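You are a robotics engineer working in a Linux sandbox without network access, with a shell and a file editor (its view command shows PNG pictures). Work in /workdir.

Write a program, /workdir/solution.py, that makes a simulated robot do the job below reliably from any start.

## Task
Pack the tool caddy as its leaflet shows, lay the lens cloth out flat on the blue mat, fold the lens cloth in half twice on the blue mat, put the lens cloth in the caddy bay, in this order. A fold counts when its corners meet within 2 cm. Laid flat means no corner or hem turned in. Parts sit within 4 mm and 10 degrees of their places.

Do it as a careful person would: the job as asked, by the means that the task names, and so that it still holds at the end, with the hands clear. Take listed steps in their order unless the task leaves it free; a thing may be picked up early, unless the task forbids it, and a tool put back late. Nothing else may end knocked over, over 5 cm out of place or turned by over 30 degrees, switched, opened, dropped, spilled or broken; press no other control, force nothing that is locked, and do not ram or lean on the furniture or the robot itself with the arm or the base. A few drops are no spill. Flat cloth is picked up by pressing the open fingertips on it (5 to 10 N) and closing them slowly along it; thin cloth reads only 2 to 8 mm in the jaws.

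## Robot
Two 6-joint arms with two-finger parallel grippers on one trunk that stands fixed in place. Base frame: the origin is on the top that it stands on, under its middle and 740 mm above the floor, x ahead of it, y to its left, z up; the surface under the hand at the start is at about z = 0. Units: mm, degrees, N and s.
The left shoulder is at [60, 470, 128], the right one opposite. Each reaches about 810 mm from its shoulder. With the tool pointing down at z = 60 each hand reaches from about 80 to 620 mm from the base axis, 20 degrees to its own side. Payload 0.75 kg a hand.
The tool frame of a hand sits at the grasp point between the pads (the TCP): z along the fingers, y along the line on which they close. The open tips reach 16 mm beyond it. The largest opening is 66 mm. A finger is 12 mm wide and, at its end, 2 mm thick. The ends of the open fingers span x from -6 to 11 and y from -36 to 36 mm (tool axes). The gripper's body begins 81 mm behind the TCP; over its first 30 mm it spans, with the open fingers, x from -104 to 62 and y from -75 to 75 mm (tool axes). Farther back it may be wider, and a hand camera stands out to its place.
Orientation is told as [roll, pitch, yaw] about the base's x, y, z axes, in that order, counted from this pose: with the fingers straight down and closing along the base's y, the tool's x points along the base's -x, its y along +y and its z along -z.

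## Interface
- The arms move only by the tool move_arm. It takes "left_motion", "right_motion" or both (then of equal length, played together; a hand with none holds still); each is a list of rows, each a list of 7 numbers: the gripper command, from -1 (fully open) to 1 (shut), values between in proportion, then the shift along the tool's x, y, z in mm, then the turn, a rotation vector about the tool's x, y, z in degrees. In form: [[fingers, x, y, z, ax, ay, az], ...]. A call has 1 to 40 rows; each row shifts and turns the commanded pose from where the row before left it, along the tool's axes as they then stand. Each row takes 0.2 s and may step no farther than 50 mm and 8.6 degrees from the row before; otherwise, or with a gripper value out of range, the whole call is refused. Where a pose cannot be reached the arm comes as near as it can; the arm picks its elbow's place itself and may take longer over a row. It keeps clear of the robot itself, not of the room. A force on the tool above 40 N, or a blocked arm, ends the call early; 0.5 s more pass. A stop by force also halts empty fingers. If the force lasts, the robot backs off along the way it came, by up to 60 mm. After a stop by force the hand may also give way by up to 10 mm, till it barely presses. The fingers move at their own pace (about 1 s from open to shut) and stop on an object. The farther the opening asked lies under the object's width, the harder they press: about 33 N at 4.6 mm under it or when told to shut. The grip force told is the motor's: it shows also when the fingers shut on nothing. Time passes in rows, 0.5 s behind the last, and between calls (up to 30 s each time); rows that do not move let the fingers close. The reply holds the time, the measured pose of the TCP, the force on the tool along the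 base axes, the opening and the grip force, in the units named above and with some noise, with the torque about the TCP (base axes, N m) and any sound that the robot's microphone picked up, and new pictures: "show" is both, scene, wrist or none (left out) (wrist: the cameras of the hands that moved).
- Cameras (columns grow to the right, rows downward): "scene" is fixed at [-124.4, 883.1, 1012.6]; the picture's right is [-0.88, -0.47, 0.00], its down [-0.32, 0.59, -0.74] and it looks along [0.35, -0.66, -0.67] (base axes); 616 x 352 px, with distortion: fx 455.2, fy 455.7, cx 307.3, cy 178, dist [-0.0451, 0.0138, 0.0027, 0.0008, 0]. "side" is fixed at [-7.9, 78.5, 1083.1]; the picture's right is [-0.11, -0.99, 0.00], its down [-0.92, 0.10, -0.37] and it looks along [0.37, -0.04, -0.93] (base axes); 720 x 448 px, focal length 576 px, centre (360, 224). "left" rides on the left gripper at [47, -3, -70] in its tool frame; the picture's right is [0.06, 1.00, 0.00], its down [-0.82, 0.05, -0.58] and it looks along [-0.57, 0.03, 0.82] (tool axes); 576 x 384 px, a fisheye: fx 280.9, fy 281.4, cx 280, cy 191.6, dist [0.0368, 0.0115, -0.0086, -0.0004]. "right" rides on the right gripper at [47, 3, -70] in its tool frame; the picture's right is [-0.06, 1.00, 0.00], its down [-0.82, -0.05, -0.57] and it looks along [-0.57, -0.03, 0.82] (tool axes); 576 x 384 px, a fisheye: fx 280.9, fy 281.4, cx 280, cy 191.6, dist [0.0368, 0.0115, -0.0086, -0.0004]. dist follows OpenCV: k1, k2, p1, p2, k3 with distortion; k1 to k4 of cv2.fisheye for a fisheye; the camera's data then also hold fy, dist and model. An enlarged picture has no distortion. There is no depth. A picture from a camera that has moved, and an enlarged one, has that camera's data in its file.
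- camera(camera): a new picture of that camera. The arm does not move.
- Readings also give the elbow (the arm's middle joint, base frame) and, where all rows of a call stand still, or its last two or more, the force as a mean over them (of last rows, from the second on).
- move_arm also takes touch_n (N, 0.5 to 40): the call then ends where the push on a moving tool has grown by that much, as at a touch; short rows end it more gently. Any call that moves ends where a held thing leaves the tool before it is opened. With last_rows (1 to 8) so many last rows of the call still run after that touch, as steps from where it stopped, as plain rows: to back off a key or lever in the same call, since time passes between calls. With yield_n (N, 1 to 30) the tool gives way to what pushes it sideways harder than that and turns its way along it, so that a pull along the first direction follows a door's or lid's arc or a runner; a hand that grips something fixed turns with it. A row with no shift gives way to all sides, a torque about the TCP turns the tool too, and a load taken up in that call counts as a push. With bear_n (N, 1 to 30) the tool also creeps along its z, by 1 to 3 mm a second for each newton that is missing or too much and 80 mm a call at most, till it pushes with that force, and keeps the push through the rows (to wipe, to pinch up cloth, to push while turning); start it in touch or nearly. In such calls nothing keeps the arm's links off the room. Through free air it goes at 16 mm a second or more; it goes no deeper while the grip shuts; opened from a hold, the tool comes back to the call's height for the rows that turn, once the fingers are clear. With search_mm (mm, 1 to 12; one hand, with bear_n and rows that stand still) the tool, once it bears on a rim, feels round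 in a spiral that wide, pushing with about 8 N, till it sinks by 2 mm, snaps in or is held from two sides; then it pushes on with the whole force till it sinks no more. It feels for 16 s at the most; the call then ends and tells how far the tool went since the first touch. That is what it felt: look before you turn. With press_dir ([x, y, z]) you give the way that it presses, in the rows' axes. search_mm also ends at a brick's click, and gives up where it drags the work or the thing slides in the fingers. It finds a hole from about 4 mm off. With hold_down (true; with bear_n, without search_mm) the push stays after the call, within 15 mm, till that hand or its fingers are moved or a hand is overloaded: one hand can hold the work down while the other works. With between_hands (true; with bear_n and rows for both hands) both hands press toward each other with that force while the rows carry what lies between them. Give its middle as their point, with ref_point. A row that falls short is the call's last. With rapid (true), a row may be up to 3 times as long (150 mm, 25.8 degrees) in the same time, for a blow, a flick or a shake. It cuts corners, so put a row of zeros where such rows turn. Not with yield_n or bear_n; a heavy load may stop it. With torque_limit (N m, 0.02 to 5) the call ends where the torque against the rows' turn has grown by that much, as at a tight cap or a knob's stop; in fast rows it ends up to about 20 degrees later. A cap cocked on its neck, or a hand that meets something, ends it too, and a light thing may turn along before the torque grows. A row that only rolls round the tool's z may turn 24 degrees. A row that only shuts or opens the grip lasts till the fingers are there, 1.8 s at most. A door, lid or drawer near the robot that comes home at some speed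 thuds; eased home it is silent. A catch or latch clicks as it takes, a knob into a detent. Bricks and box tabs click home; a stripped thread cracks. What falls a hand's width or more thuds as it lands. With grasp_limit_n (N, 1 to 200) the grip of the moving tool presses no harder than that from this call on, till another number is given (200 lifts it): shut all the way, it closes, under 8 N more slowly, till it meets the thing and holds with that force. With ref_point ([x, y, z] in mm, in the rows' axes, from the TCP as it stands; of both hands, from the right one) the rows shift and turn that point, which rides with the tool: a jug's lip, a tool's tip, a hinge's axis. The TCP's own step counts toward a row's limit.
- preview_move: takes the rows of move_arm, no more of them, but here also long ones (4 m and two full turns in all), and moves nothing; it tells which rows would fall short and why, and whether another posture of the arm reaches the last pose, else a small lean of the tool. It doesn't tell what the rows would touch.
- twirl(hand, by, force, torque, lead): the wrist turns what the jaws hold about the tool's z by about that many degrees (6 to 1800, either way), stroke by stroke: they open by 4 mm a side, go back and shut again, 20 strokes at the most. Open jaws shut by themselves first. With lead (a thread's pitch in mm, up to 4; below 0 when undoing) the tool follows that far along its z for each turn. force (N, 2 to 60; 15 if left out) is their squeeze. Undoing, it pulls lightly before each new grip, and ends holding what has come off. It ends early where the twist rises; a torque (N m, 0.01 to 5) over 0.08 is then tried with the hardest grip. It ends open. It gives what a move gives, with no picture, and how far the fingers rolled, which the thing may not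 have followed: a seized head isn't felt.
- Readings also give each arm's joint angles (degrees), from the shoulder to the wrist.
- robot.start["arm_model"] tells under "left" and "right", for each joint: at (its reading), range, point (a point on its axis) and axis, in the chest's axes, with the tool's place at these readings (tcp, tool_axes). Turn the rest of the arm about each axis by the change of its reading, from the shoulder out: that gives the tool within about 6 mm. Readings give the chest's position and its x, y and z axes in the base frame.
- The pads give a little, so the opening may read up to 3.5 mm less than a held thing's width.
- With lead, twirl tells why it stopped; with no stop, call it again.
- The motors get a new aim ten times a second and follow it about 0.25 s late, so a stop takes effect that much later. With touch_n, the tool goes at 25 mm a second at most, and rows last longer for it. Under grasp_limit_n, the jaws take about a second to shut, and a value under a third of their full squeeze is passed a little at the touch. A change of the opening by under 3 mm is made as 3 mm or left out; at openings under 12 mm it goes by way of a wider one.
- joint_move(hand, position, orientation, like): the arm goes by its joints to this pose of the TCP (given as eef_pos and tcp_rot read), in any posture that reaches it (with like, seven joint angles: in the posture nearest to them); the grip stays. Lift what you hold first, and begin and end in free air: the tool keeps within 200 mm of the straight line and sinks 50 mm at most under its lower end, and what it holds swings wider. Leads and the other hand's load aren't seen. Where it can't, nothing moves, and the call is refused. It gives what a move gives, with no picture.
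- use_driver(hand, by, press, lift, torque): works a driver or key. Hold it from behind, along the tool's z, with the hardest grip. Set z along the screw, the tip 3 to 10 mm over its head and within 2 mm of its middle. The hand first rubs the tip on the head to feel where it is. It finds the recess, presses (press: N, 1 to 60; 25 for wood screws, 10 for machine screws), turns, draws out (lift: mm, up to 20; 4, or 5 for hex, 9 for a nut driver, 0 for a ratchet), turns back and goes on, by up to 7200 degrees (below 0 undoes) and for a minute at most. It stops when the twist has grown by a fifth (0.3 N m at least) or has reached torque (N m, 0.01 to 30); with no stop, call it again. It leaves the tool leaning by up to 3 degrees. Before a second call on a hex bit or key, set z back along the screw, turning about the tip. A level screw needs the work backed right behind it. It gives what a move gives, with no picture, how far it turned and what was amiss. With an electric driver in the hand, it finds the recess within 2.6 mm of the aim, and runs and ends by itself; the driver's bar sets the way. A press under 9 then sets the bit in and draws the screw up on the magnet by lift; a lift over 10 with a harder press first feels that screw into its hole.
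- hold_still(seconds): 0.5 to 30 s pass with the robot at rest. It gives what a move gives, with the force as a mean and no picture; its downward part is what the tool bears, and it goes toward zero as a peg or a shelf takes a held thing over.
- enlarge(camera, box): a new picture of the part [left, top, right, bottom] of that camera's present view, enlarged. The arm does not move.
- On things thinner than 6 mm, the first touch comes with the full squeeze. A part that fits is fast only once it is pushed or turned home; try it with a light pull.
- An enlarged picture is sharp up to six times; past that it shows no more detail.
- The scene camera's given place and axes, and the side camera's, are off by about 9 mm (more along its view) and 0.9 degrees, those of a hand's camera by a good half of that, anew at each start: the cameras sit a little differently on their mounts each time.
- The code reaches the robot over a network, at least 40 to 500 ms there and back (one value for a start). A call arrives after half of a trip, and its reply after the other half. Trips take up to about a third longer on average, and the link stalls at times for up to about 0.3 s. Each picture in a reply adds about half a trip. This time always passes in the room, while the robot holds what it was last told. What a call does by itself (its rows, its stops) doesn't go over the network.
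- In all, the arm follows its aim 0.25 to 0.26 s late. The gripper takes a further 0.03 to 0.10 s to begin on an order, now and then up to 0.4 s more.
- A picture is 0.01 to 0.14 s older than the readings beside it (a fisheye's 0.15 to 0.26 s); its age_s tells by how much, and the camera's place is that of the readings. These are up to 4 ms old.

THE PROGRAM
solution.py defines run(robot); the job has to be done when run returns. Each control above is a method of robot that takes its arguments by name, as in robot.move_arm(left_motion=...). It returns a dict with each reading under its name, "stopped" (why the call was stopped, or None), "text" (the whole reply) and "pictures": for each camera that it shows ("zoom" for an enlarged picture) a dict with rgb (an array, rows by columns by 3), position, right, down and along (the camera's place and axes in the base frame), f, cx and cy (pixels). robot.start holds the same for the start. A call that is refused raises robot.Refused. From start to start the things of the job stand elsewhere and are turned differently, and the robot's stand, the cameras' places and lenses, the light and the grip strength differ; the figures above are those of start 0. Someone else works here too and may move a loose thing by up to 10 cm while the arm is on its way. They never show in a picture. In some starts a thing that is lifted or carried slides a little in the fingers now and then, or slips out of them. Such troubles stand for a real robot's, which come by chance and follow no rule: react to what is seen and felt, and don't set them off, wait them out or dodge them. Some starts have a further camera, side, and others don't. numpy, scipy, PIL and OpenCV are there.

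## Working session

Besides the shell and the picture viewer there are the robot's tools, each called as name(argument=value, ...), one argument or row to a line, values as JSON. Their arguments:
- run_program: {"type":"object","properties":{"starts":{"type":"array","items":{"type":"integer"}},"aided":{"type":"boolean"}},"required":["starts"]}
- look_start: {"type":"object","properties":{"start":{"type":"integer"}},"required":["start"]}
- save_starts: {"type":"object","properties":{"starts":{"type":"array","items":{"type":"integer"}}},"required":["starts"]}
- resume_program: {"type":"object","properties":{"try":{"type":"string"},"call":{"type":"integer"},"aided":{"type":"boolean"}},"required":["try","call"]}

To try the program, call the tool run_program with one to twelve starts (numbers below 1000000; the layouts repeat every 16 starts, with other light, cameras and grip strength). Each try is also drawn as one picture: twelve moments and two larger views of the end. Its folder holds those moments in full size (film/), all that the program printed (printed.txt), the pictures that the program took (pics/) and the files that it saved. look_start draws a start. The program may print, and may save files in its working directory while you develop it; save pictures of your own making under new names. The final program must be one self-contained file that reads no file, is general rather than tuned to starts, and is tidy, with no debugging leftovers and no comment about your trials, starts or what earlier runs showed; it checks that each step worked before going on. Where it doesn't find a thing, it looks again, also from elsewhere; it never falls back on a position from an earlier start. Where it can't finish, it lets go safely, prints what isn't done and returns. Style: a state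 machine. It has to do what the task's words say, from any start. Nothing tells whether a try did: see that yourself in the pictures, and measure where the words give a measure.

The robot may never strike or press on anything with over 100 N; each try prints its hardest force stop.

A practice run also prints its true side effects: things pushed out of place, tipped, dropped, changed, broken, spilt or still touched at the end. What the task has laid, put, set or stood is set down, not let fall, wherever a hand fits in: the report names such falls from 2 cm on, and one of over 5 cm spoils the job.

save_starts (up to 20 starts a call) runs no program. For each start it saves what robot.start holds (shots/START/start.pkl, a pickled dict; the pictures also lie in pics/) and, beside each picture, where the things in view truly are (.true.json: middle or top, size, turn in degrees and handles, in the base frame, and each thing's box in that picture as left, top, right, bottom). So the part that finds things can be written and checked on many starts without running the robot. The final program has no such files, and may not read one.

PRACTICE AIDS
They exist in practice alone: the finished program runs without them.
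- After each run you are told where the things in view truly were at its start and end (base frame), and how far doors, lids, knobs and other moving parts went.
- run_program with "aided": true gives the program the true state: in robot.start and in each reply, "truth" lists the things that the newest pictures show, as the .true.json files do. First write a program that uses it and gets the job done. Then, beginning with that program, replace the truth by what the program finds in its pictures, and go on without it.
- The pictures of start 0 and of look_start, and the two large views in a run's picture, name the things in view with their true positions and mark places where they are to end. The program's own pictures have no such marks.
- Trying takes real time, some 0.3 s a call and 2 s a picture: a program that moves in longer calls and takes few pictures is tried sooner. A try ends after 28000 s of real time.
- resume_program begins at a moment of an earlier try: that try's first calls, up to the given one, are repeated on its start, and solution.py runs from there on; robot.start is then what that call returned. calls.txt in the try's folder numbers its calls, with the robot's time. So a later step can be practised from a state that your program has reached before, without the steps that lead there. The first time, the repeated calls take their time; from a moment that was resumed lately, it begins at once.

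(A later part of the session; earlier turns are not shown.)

```bash
cd /workdir && cat src/f_workplace.py src/h_outline.py dryc.py dev/full.py dev/log.py build.py
```

```text
# ---------------------------------------------------------------- getting ready

# The leaflet's stand and the wall, in the axes of the caddy, which stands in front of them.
WALL = block((382, 500), (-900, 1200), (0, 900), 500)
LEAFLET = Solid(np.vstack([grid((196, 390), (-192, 235), (0,)), grid((348, 390), (-192, 235), (258,))]), 500)
ARM_FOOT = [Solid(np.vstack([ring(radius, 0, 16), ring(radius, height, 16)]), 500)
            for radius, height in ((106, 12), (72, 230))]
CADDY = block(*zip(-CADDY_HALF, CADDY_HALF), (0, RIM_TOP), 500)


class Workplace(Body):
    """The robot at its table: it finds caddy and mat there, and calibrates its arms by them."""

    TRAVEL = 130.0          # the tool passes over everything on the table at this height
    CADDY_VIEWS = ((260, 100, -10, 10), (260, -20, -10, -10), (260, 60, 5, -15), (220, 140, -25, 0),
                   (220, -60, -20, 0), (200, 10, -25, 15))
    MAT_VIEWS = ((380, -40, -20, 0), (330, -100, -15, 10), (330, 20, -15, -10), (300, -60, 0, -15),
                 (300, -140, -25, 0))

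    def __init__(self, robot):
        super().__init__(robot)
        self.locator = Locator(self.calibration)
        self.backdrop, self.right_edge = [], None

    @property
    def caddy(self):
        return self.calibration.place("caddy")

    @property
    def mat(self):
        return self.calibration.place("mat")

    @property
    def furniture(self):
        """The backdrop and the feet of the arms."""
        return self.backdrop + [solid.placed(frame(arm.shoulder * (1, 1, 0)))
                                for arm in (self.left, self.right) for solid in ARM_FOOT]

    def travel(self, arm, pose, look=False, pace=40.0, height=TRAVEL):
        """Swings the hand to a pose, over the things on the table."""
        ends = [raised(end, max(0.0, height - end[2, 3])) for end in (arm.pose, pose)]
        swing = max(arm.routes(*ends, pace),
                    key=lambda route: min(25, *(clearance(apply(tool, HAND_POINTS), self.backdrop) for tool in route)))
        path = arm.line(arm.pose, ends[0], pace / 2) + swing
        return self.follow({arm: path + arm.line(ends[1], pose, pace / 2)}, look)

    def park(self, arm):
        self.travel(arm, hand_pose(arm.shoulder * (1, 0.92, 0) + (240, 0, 210), 0))

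    def view(self, arm, pose):
        self.travel(arm, pose, look=True, height=min(self.TRAVEL, max(pose[2, 3], arm.pose[2, 3])))
        return self.look(arm)

    def views(self, arm, poses):
        """Pictures from those of the poses that the arm reaches."""
        return (self.view(arm, pose) for pose in poses if arm.reaches(pose))

    def calibrate_right(self):
        arm = self.right
        sweep = [gaze((330, y, 20), 400, yaw, -15) for y, yaw in ((-140, 50), (-20, 70), (-330, 15), (-140, 100))]
        if not any(self.locator.find_caddy(picture) for picture in self.views(arm, sweep)):
            raise Failed("the caddy was not found")
        pockets = apply(self.caddy, (-85, 0, 20))
        fits = [self.locator.caddy(picture)
                for picture in self.views(arm, [gaze(pockets, *view) for view in self.CADDY_VIEWS])]
        sweep = [gaze((370, y, 0), 420, yaw, -5) for y, yaw in ((140, 70), (200, 90), (40, 50))]
        if not any(self.locator.find_mat(picture) for picture in self.views(arm, sweep)):
            raise Failed("the mat was not found")
        for picture in self.views(arm, [gaze(self.mat[:3, 3], 330, 50, -10)]):
            self.locator.mat(picture)
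        if sum(map(bool, fits)) < 3 or not self.find_fingers(arm):
            raise Failed("the right arm could not be calibrated")

    def calibrate_left(self):
        poses = [gaze(self.mat[:3, 3], *view) for view in self.MAT_VIEWS]
        fits = [self.locator.mat(picture) for picture in self.views(self.left, poses)]
        if sum(map(bool, fits)) < 3 or not self.find_fingers(self.left):
            raise Failed("the left arm could not be calibrated")

    def find_fingers(self, arm):
        """Looks at the fingers against the mat."""
        bearing = heading(self.mat[:3, 3] - arm.shoulder)
        spot = self.mat[:3, 3] - about_z(bearing) @ (60, 0, 0)
        poses = [gaze(spot, 200, bearing, ahead, slant=34) for ahead in range(0, 31, 5)]
        pose = next(filter(arm.reaches, poses), poses[-1])
        fits = []
        for width in (24, WIDEST):
            arm.set_opening(width)
            self.travel(arm, pose, height=pose[2, 3])
            self.wait(arm, 4, look=True)
            fits.append(self.locator.fingers(self.look(arm)))
        return any(fits)

    def get_ready(self):
        self.park(self.left)
        self.calibrate_right()
        self.backdrop = [solid.placed(self.caddy) for solid in (LEAFLET, WALL)]
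        self.right_edge = self.caddy[1, 3] - 470
        self.park(self.right)
        self.calibrate_left()
        self.park(self.left)


# ---------------------------------------------------------------- seeing the cloth

CLOTH, LAYER = 240.0, 2.0


def fit_rectangle(points, pose, half, give=0.0, doubt=20.0):
    """Pose and half sizes of the rectangle, near a given one, whose sides meet most of the points.

    Its sizes may change by about give, and its turn by about doubt.
    """
    change = np.zeros(5)
    prior = np.diag(1 / np.array([50.0, 50.0, doubt, give + 1e-3, give + 1e-3]) ** 2)
    for scale in (16, 16, 10, 6, 4, 3, 2, 2):
        local = apply(inverse(pose @ upright(*change[:3])), points)[:, :2]
        excess = np.abs(local) - half - change[3:]
        across = np.eye(2)[excess.argmax(1)]
        normals, errors = across * np.sign(local), excess.max(1)
        slopes = np.c_[normals, np.radians(local[:, 0] * normals[:, 1] - local[:, 1] * normals[:, 0]), across]
        weights = 0.1 / (1 + (errors / np.where(errors > 0, 2 * scale, scale)) ** 2) ** 2
        change += np.linalg.solve(prior + slopes.T @ (slopes * weights[:, None]),
                                  slopes.T @ (weights * errors) - prior @ change)
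    return pose @ upright(*change[:3]), half + change[3:]


@dataclass
class Corner:
    pose: np.ndarray        # where the two hems meet, with x along one of them
    side: int               # the other hem runs to the left of that (1) or to the right (-1)
    missing: float          # how far the cloth stays away from that place

    @property
    def point(self):
        return self.pose[:3, 3]

    def inward(self, along, across):
        return apply(self.pose, (along, across * self.side, 0))


class Outline:
    """What the cloth covers round a place, as seen from above in some pictures."""

    def __init__(self, pictures, middle, reach, height, solids=(), cell=1.25):
        self.low, self.cell, self.height = np.asarray(middle[:2]) - reach, cell, height
        ticks = np.arange(0, 2 * reach, cell)
        points = level(self.low + grid(ticks, ticks), height)
        cover = np.full(len(points), np.nan)
        for picture in pictures:
            eye = picture.camera[:3, 3]
            seen = picture.shows(points) & (unit(eye - points)[:, 2] > 0.4) & ~hidden_by(solids, eye, points, 3)
            cover = np.fmin(cover, np.where(seen, sample(picture.colours["yellow"], picture.project(points)), np.nan))
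        cover = cover.reshape(len(ticks), -1)
        unseen = np.isnan(cover)
        nearest = ndimage.distance_transform_edt(unseen, return_distances=False, return_indices=True)
        mask = self._largest(cover[tuple(nearest)] > 0.5, ~unseen)
        self.area = mask.sum() * cell ** 2
        depths = ndimage.distance_transform_edt(mask) - ndimage.distance_transform_edt(~mask)
        self.depths = (depths * cell).astype(np.float32)
        rim = mask & ~ndimage.binary_erosion(mask)
        sure = ndimage.binary_erosion(~unseen, iterations=2)
        self.points = points[(rim & sure).ravel()]
        self.in_view = len(self.points) / max(1, rim.sum())
        self.middle = points[mask.ravel()].mean(0) if mask.any() else points.mean(0)

    @staticmethod
    def _largest(mask, seen):
        """The patch of which most was seen, with the dark lines between its folds closed."""
        mask = cv2.morphologyEx(mask.astype(np.uint8), cv2.MORPH_CLOSE, np.ones((5, 5), np.uint8))
        labels, count = ndimage.label(mask)
        sizes = np.bincount(labels[seen], minlength=count + 2)[1:]
        return ndimage.binary_fill_holes(labels == sizes.argmax() + 1)

    def depth(self, points):
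        """How far inside the outline points lie; below zero outside."""
        return sample(self.depths, ((np.asarray(points)[..., :2] - self.low) / self.cell)[..., ::-1])

    def edge(self, start, way):
        """Where the outline is left on the way out from a point."""
        line = start + np.arange(0, 300, 0.5)[:, None] * way
        return line[(self.depth(line) < 0).argmax()]

    def corner(self, way, side, near=None):
        """The corner from which the cloth spreads along the heading way and to one side of it."""
        points = self.points
        if near is not None:
            points = points[np.linalg.norm(points - near, axis=1) < 60]
        if len(points) < 20:
            return None
        tip = points[(points @ about_z(way + 45 * side)[:, 0]).argmin()]
        to_middle = upright(CLOTH / 2, side * CLOTH / 2)
        square, _ = fit_rectangle(points[np.linalg.norm(points - tip, axis=1) < 50],
                                  upright(*tip[:2], way, self.height) @ to_middle, np.full(2, CLOTH / 2))
        pose = square @ inverse(to_middle)
        return Corner(pose, side, max(0.0, -float(self.depth(pose[:3, 3]))))

    def rectangle(self, half, give=0.0, yaws=span(45, 15)):
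        """Pose and half sizes of the rectangle that fits best."""
        def misfit(fit):
            local = apply(inverse(fit[0]), self.points)[:, :2]
            return np.minimum(np.abs((np.abs(local) - fit[1]).max(1)), 8).mean()

        return min((fit_rectangle(self.points, upright(*self.middle[:2], yaw, self.height), np.array(half), give)
                    for yaw in yaws), key=misfit)

    def shift_from(self, earlier, near):
        """How far the outline near a point lies from an earlier one; None if the two do not match."""
        points = self.points[np.linalg.norm((self.points - near)[:, :2], axis=1) < 55]
        if len(points) < 25:
            return None
        shifts = level(grid(span(14, 0.7), span(14, 0.7)), 0)
        misfits = np.minimum(np.abs(earlier.depth(points - shifts[:, None]) - earlier.cell), 5).mean(1)
        best = (misfits + 0.05 * np.linalg.norm(shifts, axis=1)).argmin()
        return shifts[best] if misfits[best] < 3 else None
"""dry run of the cloth states with a scripted outline"""
from fake import *
import fake,os,time
def room(w):
    w.backdrop=[s.placed(w.caddy) for s in (S.LEAFLET,S.WALL)]; w.right_edge=w.caddy[1,3]-470; return w
S.begin=lambda robot:room(fake.begin(robot)); S.Logged.save=lambda s:0; S.FROM='find'; S.Locator.mat=lambda *a:None
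class Flat:
    def __init__(self,poly):
        self.camera=frame((300,0,1e5)); im=np.zeros((2000,2000),np.float32); cv2.fillPoly(im,[np.round(np.array(poly)[:,:2]+1000).astype(np.int32)],1); self.colours={'yellow':im}
    def shows(self,p): return np.ones(len(p),bool)
    def project(self,p): return p[:,:2]+1000
def box(x0,x1,y0,y1): return [(x0,y0),(x1,y0),(x1,y1),(x0,y1)]
def trace(c,pictures,middle,reach,height,cell=1.25):
    import inspect
    names=[f.function for f in inspect.stack()]; m=c.place.mat[1,3]; x=370+c.NEAR_HEM
    C=[t for t in c.place.robot.start['truth'] if t['name']=='lens cloth'][0]['own_corners']
    if 'find' in names or 'fetch' in names and 'take' not in names and c.right.tip[1]<-300 and not getattr(c,'slid',0): poly=C
    elif 'fetch' in names or 'lift' in names and c.tries['lift']==1: c.slid=1; poly=[(153,-196),(185,-434),(380,-400),(390,-320)]
    elif 'inspect' in names or 'lift' in names or 'fold_once' in names and 'take' in names: poly=box(x,x+240,m+c.RIGHT_HEM,m+c.RIGHT_HEM+240)
    elif 'fold_once' in names: poly=box(x,x+240,m-200,m+c.FOLDED_HEM)
    elif 'check_first_fold' in names or 'fold_twice' in names: poly=box(x,x+242,m+c.FOLDED_HEM-119,m+c.FOLDED_HEM)
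    elif 'check_bay' in names: poly=box(420,540,m-340,m-220)
    else: poly=box(x,x+120,m+c.FOLDED_HEM-119,m+c.FOLDED_HEM)
    if 'fetch' in names: c.slid=1
    return S.Outline([Flat(poly)],middle,reach,height,(),cell)
S.Cloth.trace=trace
fetch=S.Cloth.fetch
def fetch2(c): c.slid=1; return fetch(c)
fetch2.__name__='fetch'; S.Cloth.fetch=fetch2
for s in map(int,sys.argv[1:]):
    print('=====',s); S.LOG['f']=open(f'tmp/dry{s}.txt','w'); S.run(Fake(s))
def spy(cls,name,show):
    f=getattr(cls,name)
    def g(self,*a,**k):
        r=f(self,*a,**k)
        try: show(self,r,*a)
        except Exception: say('spy',name,traceback.format_exc()[-200:])
        return r
    g.__name__=name; setattr(cls,name,g)
def ints(v): return ','.join('%d'%round(x) for x in np.ravel(v))
def true_cloth(w):
    for name,kw,r in LOG['robot'].calls[::-1][:3]:
        c=truth(r,'lens cloth')
        if c:
            maty=round((w.mat[1,3]-40)/50)*50+40; C=apply(w.mat@inverse(upright(370,maty)),np.array(c[0]['own_corners'],float))
            return C,c[0]['lies_open'],c[0]['top_z']
def cloth_line(w):
    t=true_cloth(w); return '' if t is None else ' '.join(ints(p) for p in t[0])+' open %.2f top %d'%t[1:]
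def held_line(p,r,picture):
    g=p.grasp; say('    held in_hand',(inverse(PADS)@g.in_hand)[:3,3].round(1),g.in_hand[:3,2].round(3),'open',p.arm.opening,'off',p.offset.round(1))
    LOG['robot'].note('held',p.part.pocket,picture.tool,picture.camera,g.in_hand.copy())
spy(Packing,'see_held',held_line)
spy(Packing,'see_caddy',lambda p,r,*a:say('    caddy',r and (r.matches,round(r.share,2),r.change.round(1)),'bias',((p.bias@p.arm.pose)-p.arm.pose)[:3,3].round(1)))
spy(Packing,'observe',lambda p,r,*a:say('    seen',r,' '.join('%.2f'%q.score for q in p.loose)))
spy(Body,'settle',lambda b,r,arm,pose:say('    settle',r,(arm.pose-pose)[:3,3].round(1),step_between(arm.pose,pose)[3:].round(1)))
spy(Cloth,'overview',lambda c,o,*a:(say('  overview area %.3f in view %.2f'%(o.area/CLOTH**2,o.in_view),'| true',cloth_line(c.place)),LOG['robot'].note('outline',o.points.astype(np.float32),true_cloth(c.place))))
spy(Outline,'shift_from',lambda o,r,*a:say('    shift',r if r is None else r[:2].round(1)))
spy(Hands,'plan',lambda h,r,*a:say('  plan',r,r is not None and [(x.arm.side[0],x.side,int(x.lean)) for x in h.holds.values()]))
spy(Hands,'press',lambda h,r,st,*a:say('    press',*['%s d%.1f F%.0f off %s'%(a.side[0],r[a],a.force[2],ints((a.pose-h.holds[a].pose(s))[:3,3])) for a,s in st.items()]))
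spy(Hands,'pinch',lambda h,r,ps:say('    pinch',*['%s at %s G%d o%.1f'%(a.side[0],ints(p.anchor),p.depth,a.opening) for a,p in ps.items()]))
def lead_line(h,r,tracks,*a):
    if 'pictures' in h.place.reply and h.place.reply['pictures'] or len(next(iter(tracks.values())))==1 and next(iter(tracks.values()))[0].point[2]>200:
        say('    lead',*['%s %s o%.1f F%s'%(a.side[0],ints(a.tip),a.opening,ints(a.force)) for a in tracks],'|',cloth_line(h.place) if h.place.reply['pictures'] else '')
spy(Hands,'lead',lead_line)
def drive(w,p,c,state):
    while state:
        name=state.__name__; owner=state.__self__; t0=time.process_time()
        if owner is c or name=='choose': w.robot.note('state',name); snap(w)
        if owner is c: say('>>',name)
        try: state=state()
        except Failed as e:
            say('FAILED',e); print('FAILED',e)
            if owner is c: break
            w.grip([w.right],WIDEST); w.park(w.right); state=c.find; continue
        g=p.grasp; extra=''
        if owner is p:
            if name in('choose','approach') and g and p.part and p.part.pose is not None:
                T=g.tool(p.part.pose); extra=f'at {p.part.pose[:3,3].round(1)} yaw {yaw_of(T@frame(rotation=POINTING_DOWN)):.0f} lean {180-tilt_of(T):.0f} open {g.opening:.0f}'
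            if name in('align','insert','sink'): extra=f'off {p.offset.round(1)} F {p.arm.force}'
            if name=='press_home': extra=f'proud {p.proud:.1f}'
            say(name,p.part and p.part.pocket,extra,'t=%d cpu=%.1f'%(w.reply['time_s'],time.process_time()-t0))
        else:
            if name=='inspect': extra='lacking %.1f'%c.lacking
            if name in('check_first_fold','check_second_fold'): extra='shape %s %.1f %s'%(ints(c.shape[0][:2,3]),yaw_of(c.shape[0]),(2*c.shape[1]).round(1))
            say('<<',name,extra,'t=%d cpu=%.1f'%(w.reply['time_s'],time.process_time()-t0))
            if name in globals().get('STOP',()): break
    print({k if isinstance(k,str) else k[0]+'*':v for k,v in (p.tries+c.tries).items() if v>1},int(w.reply['time_s']))
def setup(robot):
    w=begin(robot); p=Packing(w,None); c=Cloth(w,p); p.then=c.find
    if 'FROM' in globals():
        for part in p.parts: part.packed,part.pose=True,w.caddy@part.seats()[0]
        c.hands=Hands(w,p.fixed+[block((-200,200),(MAT_HALF+15,500),(0,12),500).placed(w.mat)],p.bodies())
    return w,p,c
def trial(robot):
    w,p,c=setup(robot); state=p.survey
    if 'FROM' in globals():
        state=getattr(c,FROM)
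        if FROM=='lift': c.overview(c.on_mat(-20,-15),3)
    drive(w,p,c,state)
def why(h,r,*choices):
    if r is not None: return
    for tracks in choices:
        for arm,track in tracks.items():
            for side in (1,-1):
                out=[]
                for st in track:
                    ok=[(lean,Hold(arm,side,lean).pose(st)) for lean in span(40,4)]; ok=[(l,P) for l,P in ok if arm.at_ease(P) and abs(arm.twist(P))<163]
                    good=[l for l,P in ok if h._room([st],[P])>7]
                    out.append('%d..%d'%(min(good),max(good)) if good else 'room' if ok else 'reach')
                say('  why',arm.side,side,' '.join(out))
            say('  why pts',' '.join(ints(st.point) for st in track))
spy(Hands,'plan',why)
import pickle, time, base64, traceback
LOG={}
def say(*a):
    if 'f' not in LOG: LOG['f']=open('say.txt','w')
    print('[%d]'%len(LOG['robot'].calls),*a,file=LOG['f'],flush=True)
class Logged:
    def __init__(self, robot):
        self._robot=robot; self.start=robot.start; self.Refused=robot.Refused; self.calls=[]; self.notes=[]
    def __getattr__(self, name):
        def call(**kw):
            r=getattr(self._robot,name)(**kw)
            slim=dict(r); slim['pictures']={k:{**v,'rgb':int(v['rgb'].sum())} for k,v in r.get('pictures',{}).items()}
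            self.calls.append((name,kw,slim))
            if r.get('stopped') or 'out of reach' in r['text']: say('  call',name,'stopped:',(r['stopped'] or 'OUT OF REACH')[:90])
            return r
        return call
    def note(self,*a): self.notes.append((len(self.calls),)+a)
    def save(self):
        pickle.dump((dict(self.start),self.calls,self.notes),open('log.pkl','wb'))
def snapshot(body):
    return dict(room=(body.right_edge,), cal=body.calibration.__dict__, arms={a.side:(a.aim,a.grip,a.friction.__dict__) for a in (body.left,body.right)})
def restore(robot,snap):
    body=Workplace.__new__(Workplace); body.robot=robot; body.reply=robot.start
    body.calibration=Calibration.__new__(Calibration); body.calibration.__dict__.update(snap['cal'])
    body.left,body.right=(Arm(robot,body.calibration,s) for s in ('left','right'))
    for a in (body.left,body.right):
        a.aim,a.grip,f=snap['arms'][a.side]; a.friction.__dict__.update(f); a.lost=False
    body.locator=Locator(body.calibration)
    body.backdrop=[s.placed(body.caddy) for s in (LEAFLET,WALL)]; body.right_edge=body.caddy[1,3]-470
    return body
def snap(body,tag=''):
    body.robot.note('snap',pickle.dumps(snapshot(body))); pass
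def begin(robot):
    if 'SNAP' in globals(): return restore(robot,pickle.loads(base64.b64decode(SNAP)))
    w=Workplace(robot); w.get_ready(); snap(w); return w
def shot(w,box=None,cam='side'):
    r=w.robot.enlarge(camera=cam,box=box) if box else w.robot.camera(camera=cam)
    c=truth(r,'lens cloth')
    if c: print(' [%d]'%len(w.robot.calls),' '.join('%d,%d,%d'%tuple(p) for p in c[0]['own_corners']),c[0]['lies_open'],int(c[0]['top_z']))
    return c[0] if c else None
def truth(reply,name):
    return [t for t in (reply.get('truth') or []) if t['name']==name]
def run(robot):
    np.set_printoptions(suppress=True,precision=2,linewidth=200)
    robot=LOG['robot']=Logged(robot)
    try: trial(robot)
    except Exception: say(traceback.format_exc()); print(traceback.format_exc()[-300:])
    finally: robot.save()
import sys,glob,pickle,base64
s=''.join(open(f).read() for f in sorted(glob.glob('/workdir/src/*.py')))
open('/workdir/lib.py','w').write(s)
for f in sys.argv[1:]:
    if '@' in f:   # run@call : embed the snapshot taken at that call
        run,call=f.split('@'); notes=pickle.load(open(f'/workdir/runs/{run}/log.pkl','rb'))[2]
        blob=[n[2] for n in notes if n[1]=='snap' and n[0]==int(call)][-1]
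        s+='\n\nSNAP=%r\n'%base64.b64encode(blob)
    else: s+='\n\n'+open(f).read()
open('/workdir/solution.py','w').write(s)
compile(s,'solution.py','exec')
```

```bash
cd /workdir && sed -n 1,443p src/c_robot.py
```

```text
# ---------------------------------------------------------------- the robot

UPPER_ARM, FOREARM, HAND_LENGTH, ELBOW_OFFSET = 305.9, 300.0, 199.7, 11.22
JOINT_LOW = np.array([-170.0, -100.0, 15.0, -80.0, 8.0, -168.0])
JOINT_HIGH = np.array([170.0, 68.0, 172.0, 80.0, 123.0, 168.0])
WIDEST, FULL_STRETCH = 66.0, 588.0
CAMERA_PLACE = np.array([47.0, 0.0, -70.0])

# A finger in tool axes, with y counted outward from its gripping face.
TIP = np.array([3.9, 0.0, 15.0])
TIP_NEAR, TIP_FAR = np.array([8.86, 1.62, 15.0]), np.array([-1.03, -0.1, 15.0])
RISE_NEAR, RISE_FAR = np.array([0.2, 0.446, -1.0]), np.array([-0.363, 0.103, -1.0])
FINGER = [
    Solid([(near[0] if a else far[0], near[1] if b else far[1], near[2])
           for near, far in ((TIP_NEAR + d * RISE_NEAR, TIP_FAR + d * RISE_FAR) for d in (0, 80))
           for a in (0, 1) for b in (0, 1)]),
    Solid(np.vstack([grid((-20, 19), (6, 27), (-35,)), grid((-26, 29), (7, 33), (-47,)),
                     grid((-30, 29), (9, 40), (-65,)), grid((-30, 20), (9, 42), (-81,))])),
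]
# The rest of the hand: the fingers' rail, the block on its back, the camera and the wrist.
HAND_BOXES = (((-25, 25), (-75, 75), (-108, -81)), ((-104, -20), (-27, 27), (-135, -81)),
              ((30, 62), (-17, 17), (-100, -64)), ((-32, 32), (-36, 36), (-215, -100)))
HAND = [block(*box, spacing=500) for box in HAND_BOXES]
HAND_POINTS = np.vstack([grid(*(np.linspace(a, b, int((b - a) / 15) + 2) for a, b in box)) for box in HAND_BOXES])


def finger_frames(opening):
    return [frame((0, sign * opening / 2, 0), np.diag([1.0, sign, 1.0])) for sign in (-1, 1)]


def hand_points(tool, opening):
    """Points all over a hand at a pose."""
    fingers = [apply(place, solid.points[::2]) for place in finger_frames(opening) for solid in FINGER]
    return apply(tool, np.vstack(fingers + [HAND_POINTS]))


def hand_solids(tool, opening):
    fingers = [solid.placed(tool @ place) for place in finger_frames(opening) for solid in FINGER]
    return fingers + [solid.placed(tool) for solid in HAND]


def hand_gap(tool, opening, large, small=()):
    """Least distance from a hand to large and to small solids."""
    near = [solid for solid in small if solid.distance(tool[None, :3, 3])[0] < 150]
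    points = hand_points(tool, opening)
    gap = clearance(points, [*large, *near])
    if near:
        gap = min(gap, clearance(np.vstack([solid.points for solid in near]), hand_solids(tool, opening)))
    return gap


def fingers_at(point, yaw, lean=0.0, roll=0.0, opening=0.0):
    """Tool pose with the fingertips' middle over a point and their lowest corner at its height.

    The fingers lean toward where the camera looks, and roll to the left of that.
    """
    ahead = about_z(yaw)[:, 0]
    rotation = turn(ahead * roll) @ hand_pose((0, 0, 0), yaw, ahead[:2] * lean)[:3, :3]
    lift = 5 * abs(rotation[2, 0]) + opening / 2 * abs(rotation[2, 1])
    return frame(point + lift * UP - rotation @ TIP, rotation)


def gaze(target, distance, yaw, ahead=0.0, aside=0.0, slant=42.0):
    """Tool pose from which the hand's camera sees a target, slant degrees off the fingers' line.

    The fingers lean by ahead toward where the camera looks, and by aside to the left of that.
    """
    rotation = hand_pose((0, 0, 0), yaw, about_z(yaw) @ (ahead, aside, 0))[:3, :3]
    sight = about_y(-slant)[:, 2]
    return frame(target - rotation @ (distance * sight + CAMERA_PLACE), rotation)


def forward(shoulder, joints, lengths=(UPPER_ARM, FOREARM)):
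    """Tool pose at the six joint angles, from the waist to the wrist's twist."""
    waist = about_z(joints[0])
    forearm = waist @ about_y(joints[1] + joints[2])
    hand = forearm @ about_z(joints[3]) @ about_y(joints[4]) @ about_z(joints[5])
    elbow = shoulder + lengths[0] * (waist @ about_y(joints[1] + ELBOW_OFFSET))[:, 2]
    return frame(elbow + lengths[1] * forearm[:, 2] + HAND_LENGTH * hand[:, 2], hand)


def backward(shoulder, pose, lengths=(UPPER_ARM, FOREARM)):
    """Joint angles for a tool pose, elbow up. Out of reach, the arm is stretched toward it."""
    wrist = pose[:3, 3] - HAND_LENGTH * pose[:3, 2] - shoulder
    reach = np.linalg.norm(wrist)
    slope = np.degrees(np.arctan2(np.hypot(wrist[0], wrist[1]), wrist[2]))
    upper, fore = (np.degrees(np.arccos(np.clip((a * a + reach ** 2 - b * b) / (2 * a * reach), -1, 1)))
                   for a, b in (lengths, lengths[::-1]))
    hand = (about_z(heading(wrist)) @ about_y(slope + fore)).T @ pose[:3, :3]
    return np.array([heading(wrist), slope - upper - ELBOW_OFFSET, upper + fore + ELBOW_OFFSET,
                     heading(hand[:, 2]), tilt_of(hand), heading((-hand[2, 0], hand[2, 1]))])


def loads(joints):
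    """Rough torque of the arm's own weight on each joint, in N m."""
    upper, fore = np.radians([joints[1] + ELBOW_OFFSET, joints[1] + joints[2]])
    roll, pitch = np.radians(joints[3:5])
    hand = np.sin(fore) * np.cos(pitch) + np.cos(fore) * np.cos(roll) * np.sin(pitch)
    elbow = 3.5 * np.sin(fore) + 0.7 * hand
    on_pitch = np.sin(fore) * np.cos(roll) * np.cos(pitch) + np.cos(fore) * np.sin(pitch)
    on_roll = -np.sin(fore) * np.sin(roll) * np.sin(pitch)
    return np.array([0, elbow + 6.3 * np.sin(upper), elbow, 0.7 * on_roll, 0.7 * on_pitch, 0])


class Calibration:
    """Kalman filter over what the readings leave out, and over the places of caddy and mat.

    An arm's errors are its joint offsets, the shift and tilt of its foot, the shift and turn of
    its camera's mount, the sag of its joints under load, and the lengths of its two links.
    """

    ARM_GUESS = np.r_[np.zeros(20), -0.45, -0.48, 0.0, 0.4, 1.0]
    ARM_SPREAD = np.r_[1.0, 0.7, 0.7, 2.5, 2.5, 3.0, 5, 5, 2, 0.3, 0.3, 5, 5, 5, 0.45, 0.45, 0.45,
                       0.001, 0.05, 0.1, 0.3, 0.3, 0.001, 1.0, 1.0]
    WOBBLE = np.array([0.4, 0.4, 0.4, 0.1, 0.1, 0.1])

    def __init__(self, start):
        size = len(self.ARM_SPREAD)
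        self.part = {"right": slice(0, size), "left": slice(size, 2 * size),
                     "caddy": slice(2 * size, 2 * size + 3), "mat": slice(2 * size + 3, 2 * size + 6)}
        self.state = np.r_[self.ARM_GUESS, self.ARM_GUESS, np.zeros(6)]
        self.covariance = np.diag(np.r_[self.ARM_SPREAD, self.ARM_SPREAD, np.ones(6)] ** 2)
        self.shoulder, self.mount = {}, {}
        for side in ("left", "right"):
            self.shoulder[side] = np.add(start["arm_model"][side]["point"][1], start["chest position"])
            data = start["pictures"][side]
            axes = Rotation.from_matrix(np.c_[data["right"], data["down"], data["along"]])
            self.mount[side] = inverse(read_pose(start, side)) @ frame(data["position"], axes.as_matrix())

    def _arm(self, side, state=None):
        errors = (self.state if state is None else state)[self.part[side]]
        foot = frame(self.shoulder[side] + errors[6:9], turn(np.r_[errors[9:11], 0]))
        return errors[:6], errors[17:23], foot, errors[23:25] + (UPPER_ARM, FOREARM)

    def tool(self, side, joints, state=None):
        """Where the tool truly is when the joints read so."""
        offsets, sag, foot, lengths = self._arm(side, state)
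        return foot @ forward(0.0, joints + offsets + sag * loads(joints + offsets), lengths)

    def joints(self, side, tool):
        """What the joints must read for the tool to truly be at a pose."""
        offsets, sag, foot, lengths = self._arm(side)
        joints = backward(0.0, inverse(foot) @ tool, lengths)
        return joints - sag * loads(joints) - offsets

    def camera_in_tool(self, side, state=None):
        errors = (self.state if state is None else state)[self.part[side]]
        return frame(self.mount[side][:3, 3] + errors[11:14], turn(errors[14:17]) @ self.mount[side][:3, :3])

    def place(self, name, state=None):
        return upright(*(self.state if state is None else state)[self.part[name]])

    def put(self, name, pose, spread=(12.0, 12.0, 3.0)):
        """Forgets where a thing was and takes it to be near a pose."""
        part = self.part[name]
        self.state[part] = pose[0, 3], pose[1, 3], yaw_of(pose)
        self.covariance[part, :] = self.covariance[:, part] = 0
        self.covariance[part, part] = np.diag(np.square(spread))

    def loosen(self, name, spread):
        """Allows for a thing having been nudged."""
        self.covariance[self.part[name], self.part[name]] += np.diag(np.square(spread))

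    def refresh(self, picture):
        picture.tool = self.tool(picture.side, picture.joints)
        picture.camera = picture.tool @ self.camera_in_tool(picture.side)

    def expect(self, picture, thing):
        """Expected pose of a thing in a picture, its covariance, and its slopes to the state.

        The thing is "caddy", "mat", "fingers", or a pose that is taken as exact.
        """
        self.refresh(picture)

        def seen(state, wobble=np.zeros(6)):
            mount = self.camera_in_tool(picture.side, state)
            if isinstance(thing, str) and thing == "fingers":
                return inverse(mount @ step(0.1 * wobble))
            target = self.place(thing, state) if isinstance(thing, str) else thing
            return inverse(self.tool(picture.side, picture.joints, state) @ step(wobble) @ mount) @ target

        now = seen(self.state)
        slopes = np.stack([step_between(now, seen(self.state + 0.01 * axis)) / 0.01
                           for axis in np.eye(len(self.state))], 1)
        noise = np.stack([step_between(now, seen(self.state, axis)) for axis in np.diag(self.WOBBLE)], 1)
        return picture.camera @ now, slopes @ self.covariance @ slopes.T + noise @ noise.T, slopes

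    def learn(self, fit, spread, slopes):
        gain = self.covariance @ slopes.T @ np.linalg.inv(spread)
        self.state = self.state + gain @ fit.change
        self.covariance = self.covariance - gain @ (spread - fit.spread) @ gain.T


def read_pose(reply, side):
    rotation = Rotation.from_euler("xyz", reply[side + "_tcp_rot"], degrees=True).as_matrix()
    return frame(reply[side + "_eef_pos"], rotation @ POINTING_DOWN)


class Friction:
    """How far each joint's command must lead it to move it, either way. Learnt on the go."""

    BASE = np.array([[-0.11, -0.68, -0.2, -0.1, -0.22, -0.1], [0.11, 0.26, 0.08, 0.1, 0.24, 0.1]])
    PER_LOAD = np.array([[0, -0.25, -0.18, 0, 0, 0], [0, -0.07, 0.0, 0, 0, 0]])

    def __init__(self):
        self.learnt = np.zeros((2, 6))

    def lead(self, joints, ways):
        """Leads for joints that turn down (-1), rest (0) or turn up (1)."""
        down, up = self.BASE + self.PER_LOAD * loads(joints) + self.learnt
        return (up + down) / 2 + ways * np.maximum(up - down, 0) / 2

    def learn(self, wanted, reached, ways):
        for row, way in enumerate((-1, 1)):
            self.learnt[row] += 0.2 * (ways == way) * np.clip(wanted - reached, -0.4, 0.4)
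        self.learnt = np.clip(self.learnt, -1.2, 1.2)


class Arm:
    """One arm, moved in true poses."""

    def __init__(self, robot, calibration, side):
        self.robot, self.calibration, self.side = robot, calibration, side
        self.shoulder = calibration.shoulder[side]
        self.friction = Friction()
        self.grip = -1.0
        self.read(robot.start)
        self.lose_aim()

    def read(self, reply):
        self.joints = backward(self.shoulder, read_pose(reply, self.side))
        self.opening = reply[self.side + "_grip_width"]
        self.squeeze = reply[self.side + "_grip_force"]
        self.force = np.array(reply.get(self.side + "_mean force") or reply[self.side + "_force"])

    @property
    def pose(self):
        return self.calibration.tool(self.side, self.joints)

    @property
    def tip(self):
        return apply(self.pose, TIP)

    @property
    def solids(self):
        return hand_solids(self.pose, self.opening)

    def reaches(self, pose):
        joints = self.calibration.joints(self.side, pose)
        return bool((joints >= JOINT_LOW).all() and (joints <= JOINT_HIGH).all())

    def stretch(self, pose):
        """Distance from the shoulder to the wrist."""
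        return np.linalg.norm(pose[:3, 3] - HAND_LENGTH * pose[:3, 2] - self.shoulder)

    def at_ease(self, pose):
        return self.stretch(pose) < FULL_STRETCH and self.reaches(pose)

    def eased(self, pose):
        """The pose, leaning outward or inward about the fingertips as far as it takes to reach it."""
        tip = apply(pose, TIP)
        axis = np.cross(unit((tip - self.shoulder) * (1, 1, 0)), UP)
        leaning = (frame(tip, turn(axis * angle) @ pose[:3, :3]) @ frame(-TIP)
                   for angle in sorted(span(44, 2), key=abs))
        return next(filter(self.at_ease, leaning), pose)

    def twist(self, pose):
        return self.calibration.joints(self.side, pose)[5]

    def set_opening(self, width):
        self.grip = float(np.clip(1 - 2 * width / WIDEST, -1, 1))

    def lose_aim(self):
        """After a stop, the arm's command is only known to be near where the arm is."""
        self.aim, self.lost = self.joints.copy(), True

    def reset_aim(self):
        """Gives the arm a known command again."""
        aim = self.joints + self.friction.lead(self.joints, 0)
        pose = forward(self.shoulder, aim)
        angles = Rotation.from_matrix(pose[:3, :3] @ POINTING_DOWN).as_euler("xyz", degrees=True)
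        try:
            reply = self.robot.joint_move(hand=self.side, position=pose[:3, 3].tolist(), orientation=angles.tolist())
        except self.robot.Refused:
            return
        self.read(reply)
        self.aim, self.lost = aim, bool(reply["stopped"])

    def _polar(self, pose):
        """Bearing, radius, height, lean and twist of a pose, as seen from the shoulder."""
        offset = pose[:3, 3] - self.shoulder
        hand = about_z(-heading(offset)) @ pose[:3, :3]
        axis = np.cross(-UP, hand[:, 2])
        lean = unit(axis) * np.degrees(np.arctan2(np.linalg.norm(axis), -hand[2, 2]))
        twist = yaw_of(POINTING_DOWN @ turn(-lean) @ hand)
        twist += 360 * round((self.twist(pose) - twist) / 360)
        return np.r_[heading(offset), np.hypot(*offset[:2]), offset[2], lean, twist]

    def line(self, start, end, pace, swing=False, count=None):
        """Poses from start to end, pace apart: straight, or swinging round the shoulder."""
        a, b = self._polar(start), self._polar(end)
        length = max(np.linalg.norm(end[:3, 3] - start[:3, 3]), swing * abs(b[0] - a[0]) * 5)
        turning = np.linalg.norm(b[3:] - a[3:]) + abs(b[0] - a[0]) * swing
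        poses = []
        for share in np.linspace(0, 1, (count or int(max(length / pace, turning / 7)) + 1) + 1)[1:]:
            c = a + share * (b - a)
            position = self.shoulder + about_z(c[0]) @ (c[1], 0, c[2])
            if not swing:
                position = start[:3, 3] + share * (end[:3, 3] - start[:3, 3])
            bearing = about_z(heading(position - self.shoulder))
            poses.append(frame(position, bearing @ turn(c[3:6]) @ POINTING_DOWN @ about_z(c[6])))
        return poses

    def routes(self, start, end, pace):
        """Ways of swinging from start to end: the direct one, then others that keep nearer the shoulder."""
        offsets = [(pose[:3, 3] - self.shoulder) * (1, 1, 0) for pose in (start, end)]
        for pull in (0, 70, 140, 220):
            most = max(250.0, max(map(np.linalg.norm, offsets)) - pull)
            inner = [self.eased(moved(pose, unit(offset) * min(0.0, most - np.linalg.norm(offset)))) if pull else pose
                     for pose, offset in zip((start, end), offsets)]
            corners = [start, *inner, end]
            yield [pose for a, b in zip(corners, corners[1:]) if not np.allclose(a, b)
                   for pose in self.line(a, b, pace, swing=True)] or [end]

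    def through(self, poses, pace, swing=False):
        corners = [self.pose] + list(poses)
        return [pose for a, b in zip(corners, corners[1:]) for pose in self.line(a, b, pace, swing)]

    @property
    def stiffness(self):
        """Force in N with which the tool presses for each mm that it is sent into the table."""
        return min(5.0, 3.5e5 / np.sum((self.pose[:2, 3] - self.shoulder[:2]) ** 2))

    def aims(self, poses, relax=True):
        """Joint commands that lead the arm along the poses; relaxed, it ends without any lead."""
        anchor, ways, aims = self.joints.copy(), np.zeros(6), []
        for pose in poses:
            joints = np.clip(self.calibration.joints(self.side, pose), JOINT_LOW - 2, JOINT_HIGH + 2)
            turning = np.abs(joints - anchor) > 0.04
            ways = np.where(turning, np.sign(joints - anchor), ways)
            anchor = np.where(turning, joints, anchor)
            aims.append(joints + self.friction.lead(joints, ways))
        self.wanted = joints, ways
        return aims + [aims[-1]] * 2 + [joints + self.friction.lead(joints, 0 if relax else ways)]

    def row(self, start, end):
        return step_between(forward(self.shoulder, start), forward(self.shoulder, end))

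    def picture(self, reply):
        tool = self.pose
        return Picture(reply["pictures"][self.side], self.side, self.joints, self.opening, tool,
                       tool @ self.calibration.camera_in_tool(self.side))


class Body:
    """Both arms, and the calls that move them."""

    def __init__(self, robot):
        self.robot = robot
        self.calibration = Calibration(robot.start)
        self.left, self.right = (Arm(robot, self.calibration, side) for side in ("left", "right"))
        self.reply = robot.start

    def play(self, aims, look=False, grips=None, **options):
        """Plays joint commands, a list for each arm, together. Tells whether they ran through."""
        count = max(map(len, aims.values()))
        rows = {arm: [] for arm in aims}
        last = {arm: arm.aim for arm in aims}
        for index in range(count):
            goal = {arm: path[min(index, len(path) - 1)] for arm, path in aims.items()}
            sizes = [np.linalg.norm(arm.row(last[arm], goal[arm]).reshape(2, 3), axis=1) for arm in aims]
            pieces = int(np.max(np.array(sizes) / (45.0, 8.0))) + 1
            for arm in aims:
                if grips and arm in grips:
                    arm.grip = float(grips[arm][min(index, len(grips[arm]) - 1)])
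                path = np.linspace(last[arm], goal[arm], pieces + 1)
                rows[arm] += [[arm.grip] + arm.row(a, b).round(5).tolist() for a, b in zip(path, path[1:])]
            last = goal
        total = len(next(iter(rows.values())))
        for first in range(0, total, 40):
            call = {arm.side + "_motion": rows[arm][first:first + 40] for arm in aims}
            if look and first + 40 >= total:
                call["show"] = "wrist"
            self.take(self.robot.move_arm(**call, **options))
            if self.reply["stopped"] or "out of reach" in self.reply["text"]:
                for arm in aims:
                    arm.lose_aim()
                return False
        for arm in aims:
            arm.aim = last[arm]
        return True

    def take(self, reply):
        self.reply = reply
        self.left.read(reply)
        self.right.read(reply)

    def follow(self, paths, look=False, free=True, **options):
        """Leads each arm along its poses. In free air, the outcome teaches it its friction."""
        for arm in paths:
            if free and arm.lost:
                arm.reset_aim()
        done = self.play({arm: arm.aims(poses, free) for arm, poses in paths.items()}, look, **options)
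        for arm in paths:
            if done and free and not arm.lost:
                arm.friction.learn(arm.wanted[0], arm.joints, arm.wanted[1])
        return done

    def move(self, arm, *poses, pace=25.0, swing=False, **options):
        return self.follow({arm: arm.through(poses, pace, swing)}, **options)

    def settle(self, arm, pose, across=0.5, along=1.0, angle=0.4, tries=6):
        """Corrects the tool's pose in small moves until it is as close as asked."""
        for _ in range(tries + 1):
            shift = pose[:3, 3] - arm.pose[:3, 3]
            twist = np.linalg.norm(step_between(arm.pose, pose)[3:])
            if np.hypot(*shift[:2]) < across and abs(shift[2]) < along and twist < angle:
                return True
            if not self.move(arm, pose, pace=8):
                break
        return False

    def wait(self, arm, rows=1, **options):
        return self.play({arm: [arm.aim] * rows}, **options)

    def grip(self, arms, width, rows=3, **options):
        """Moves the fingers evenly to a width, and gives them the time to get there."""
        starts = {arm: arm.grip for arm in arms}
        for arm in arms:
            arm.set_opening(width)
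        grips = {arm: np.linspace(starts[arm], arm.grip, rows + 1)[1:] for arm in arms}
        return self.play({arm: [arm.aim] * (rows + 2) for arm in arms}, grips=grips, **options)

    def look(self, arm):
        """A picture from the arm's camera, with the arm at rest."""
        while arm.side not in self.reply.get("pictures", ()) or self.reply is self.robot.start:
            self.wait(arm, look=True)
        picture = arm.picture(self.reply)
        self.reply = {**self.reply, "pictures": {name: data for name, data in self.reply["pictures"].items()
                                                 if name != arm.side}}
        return picture
```

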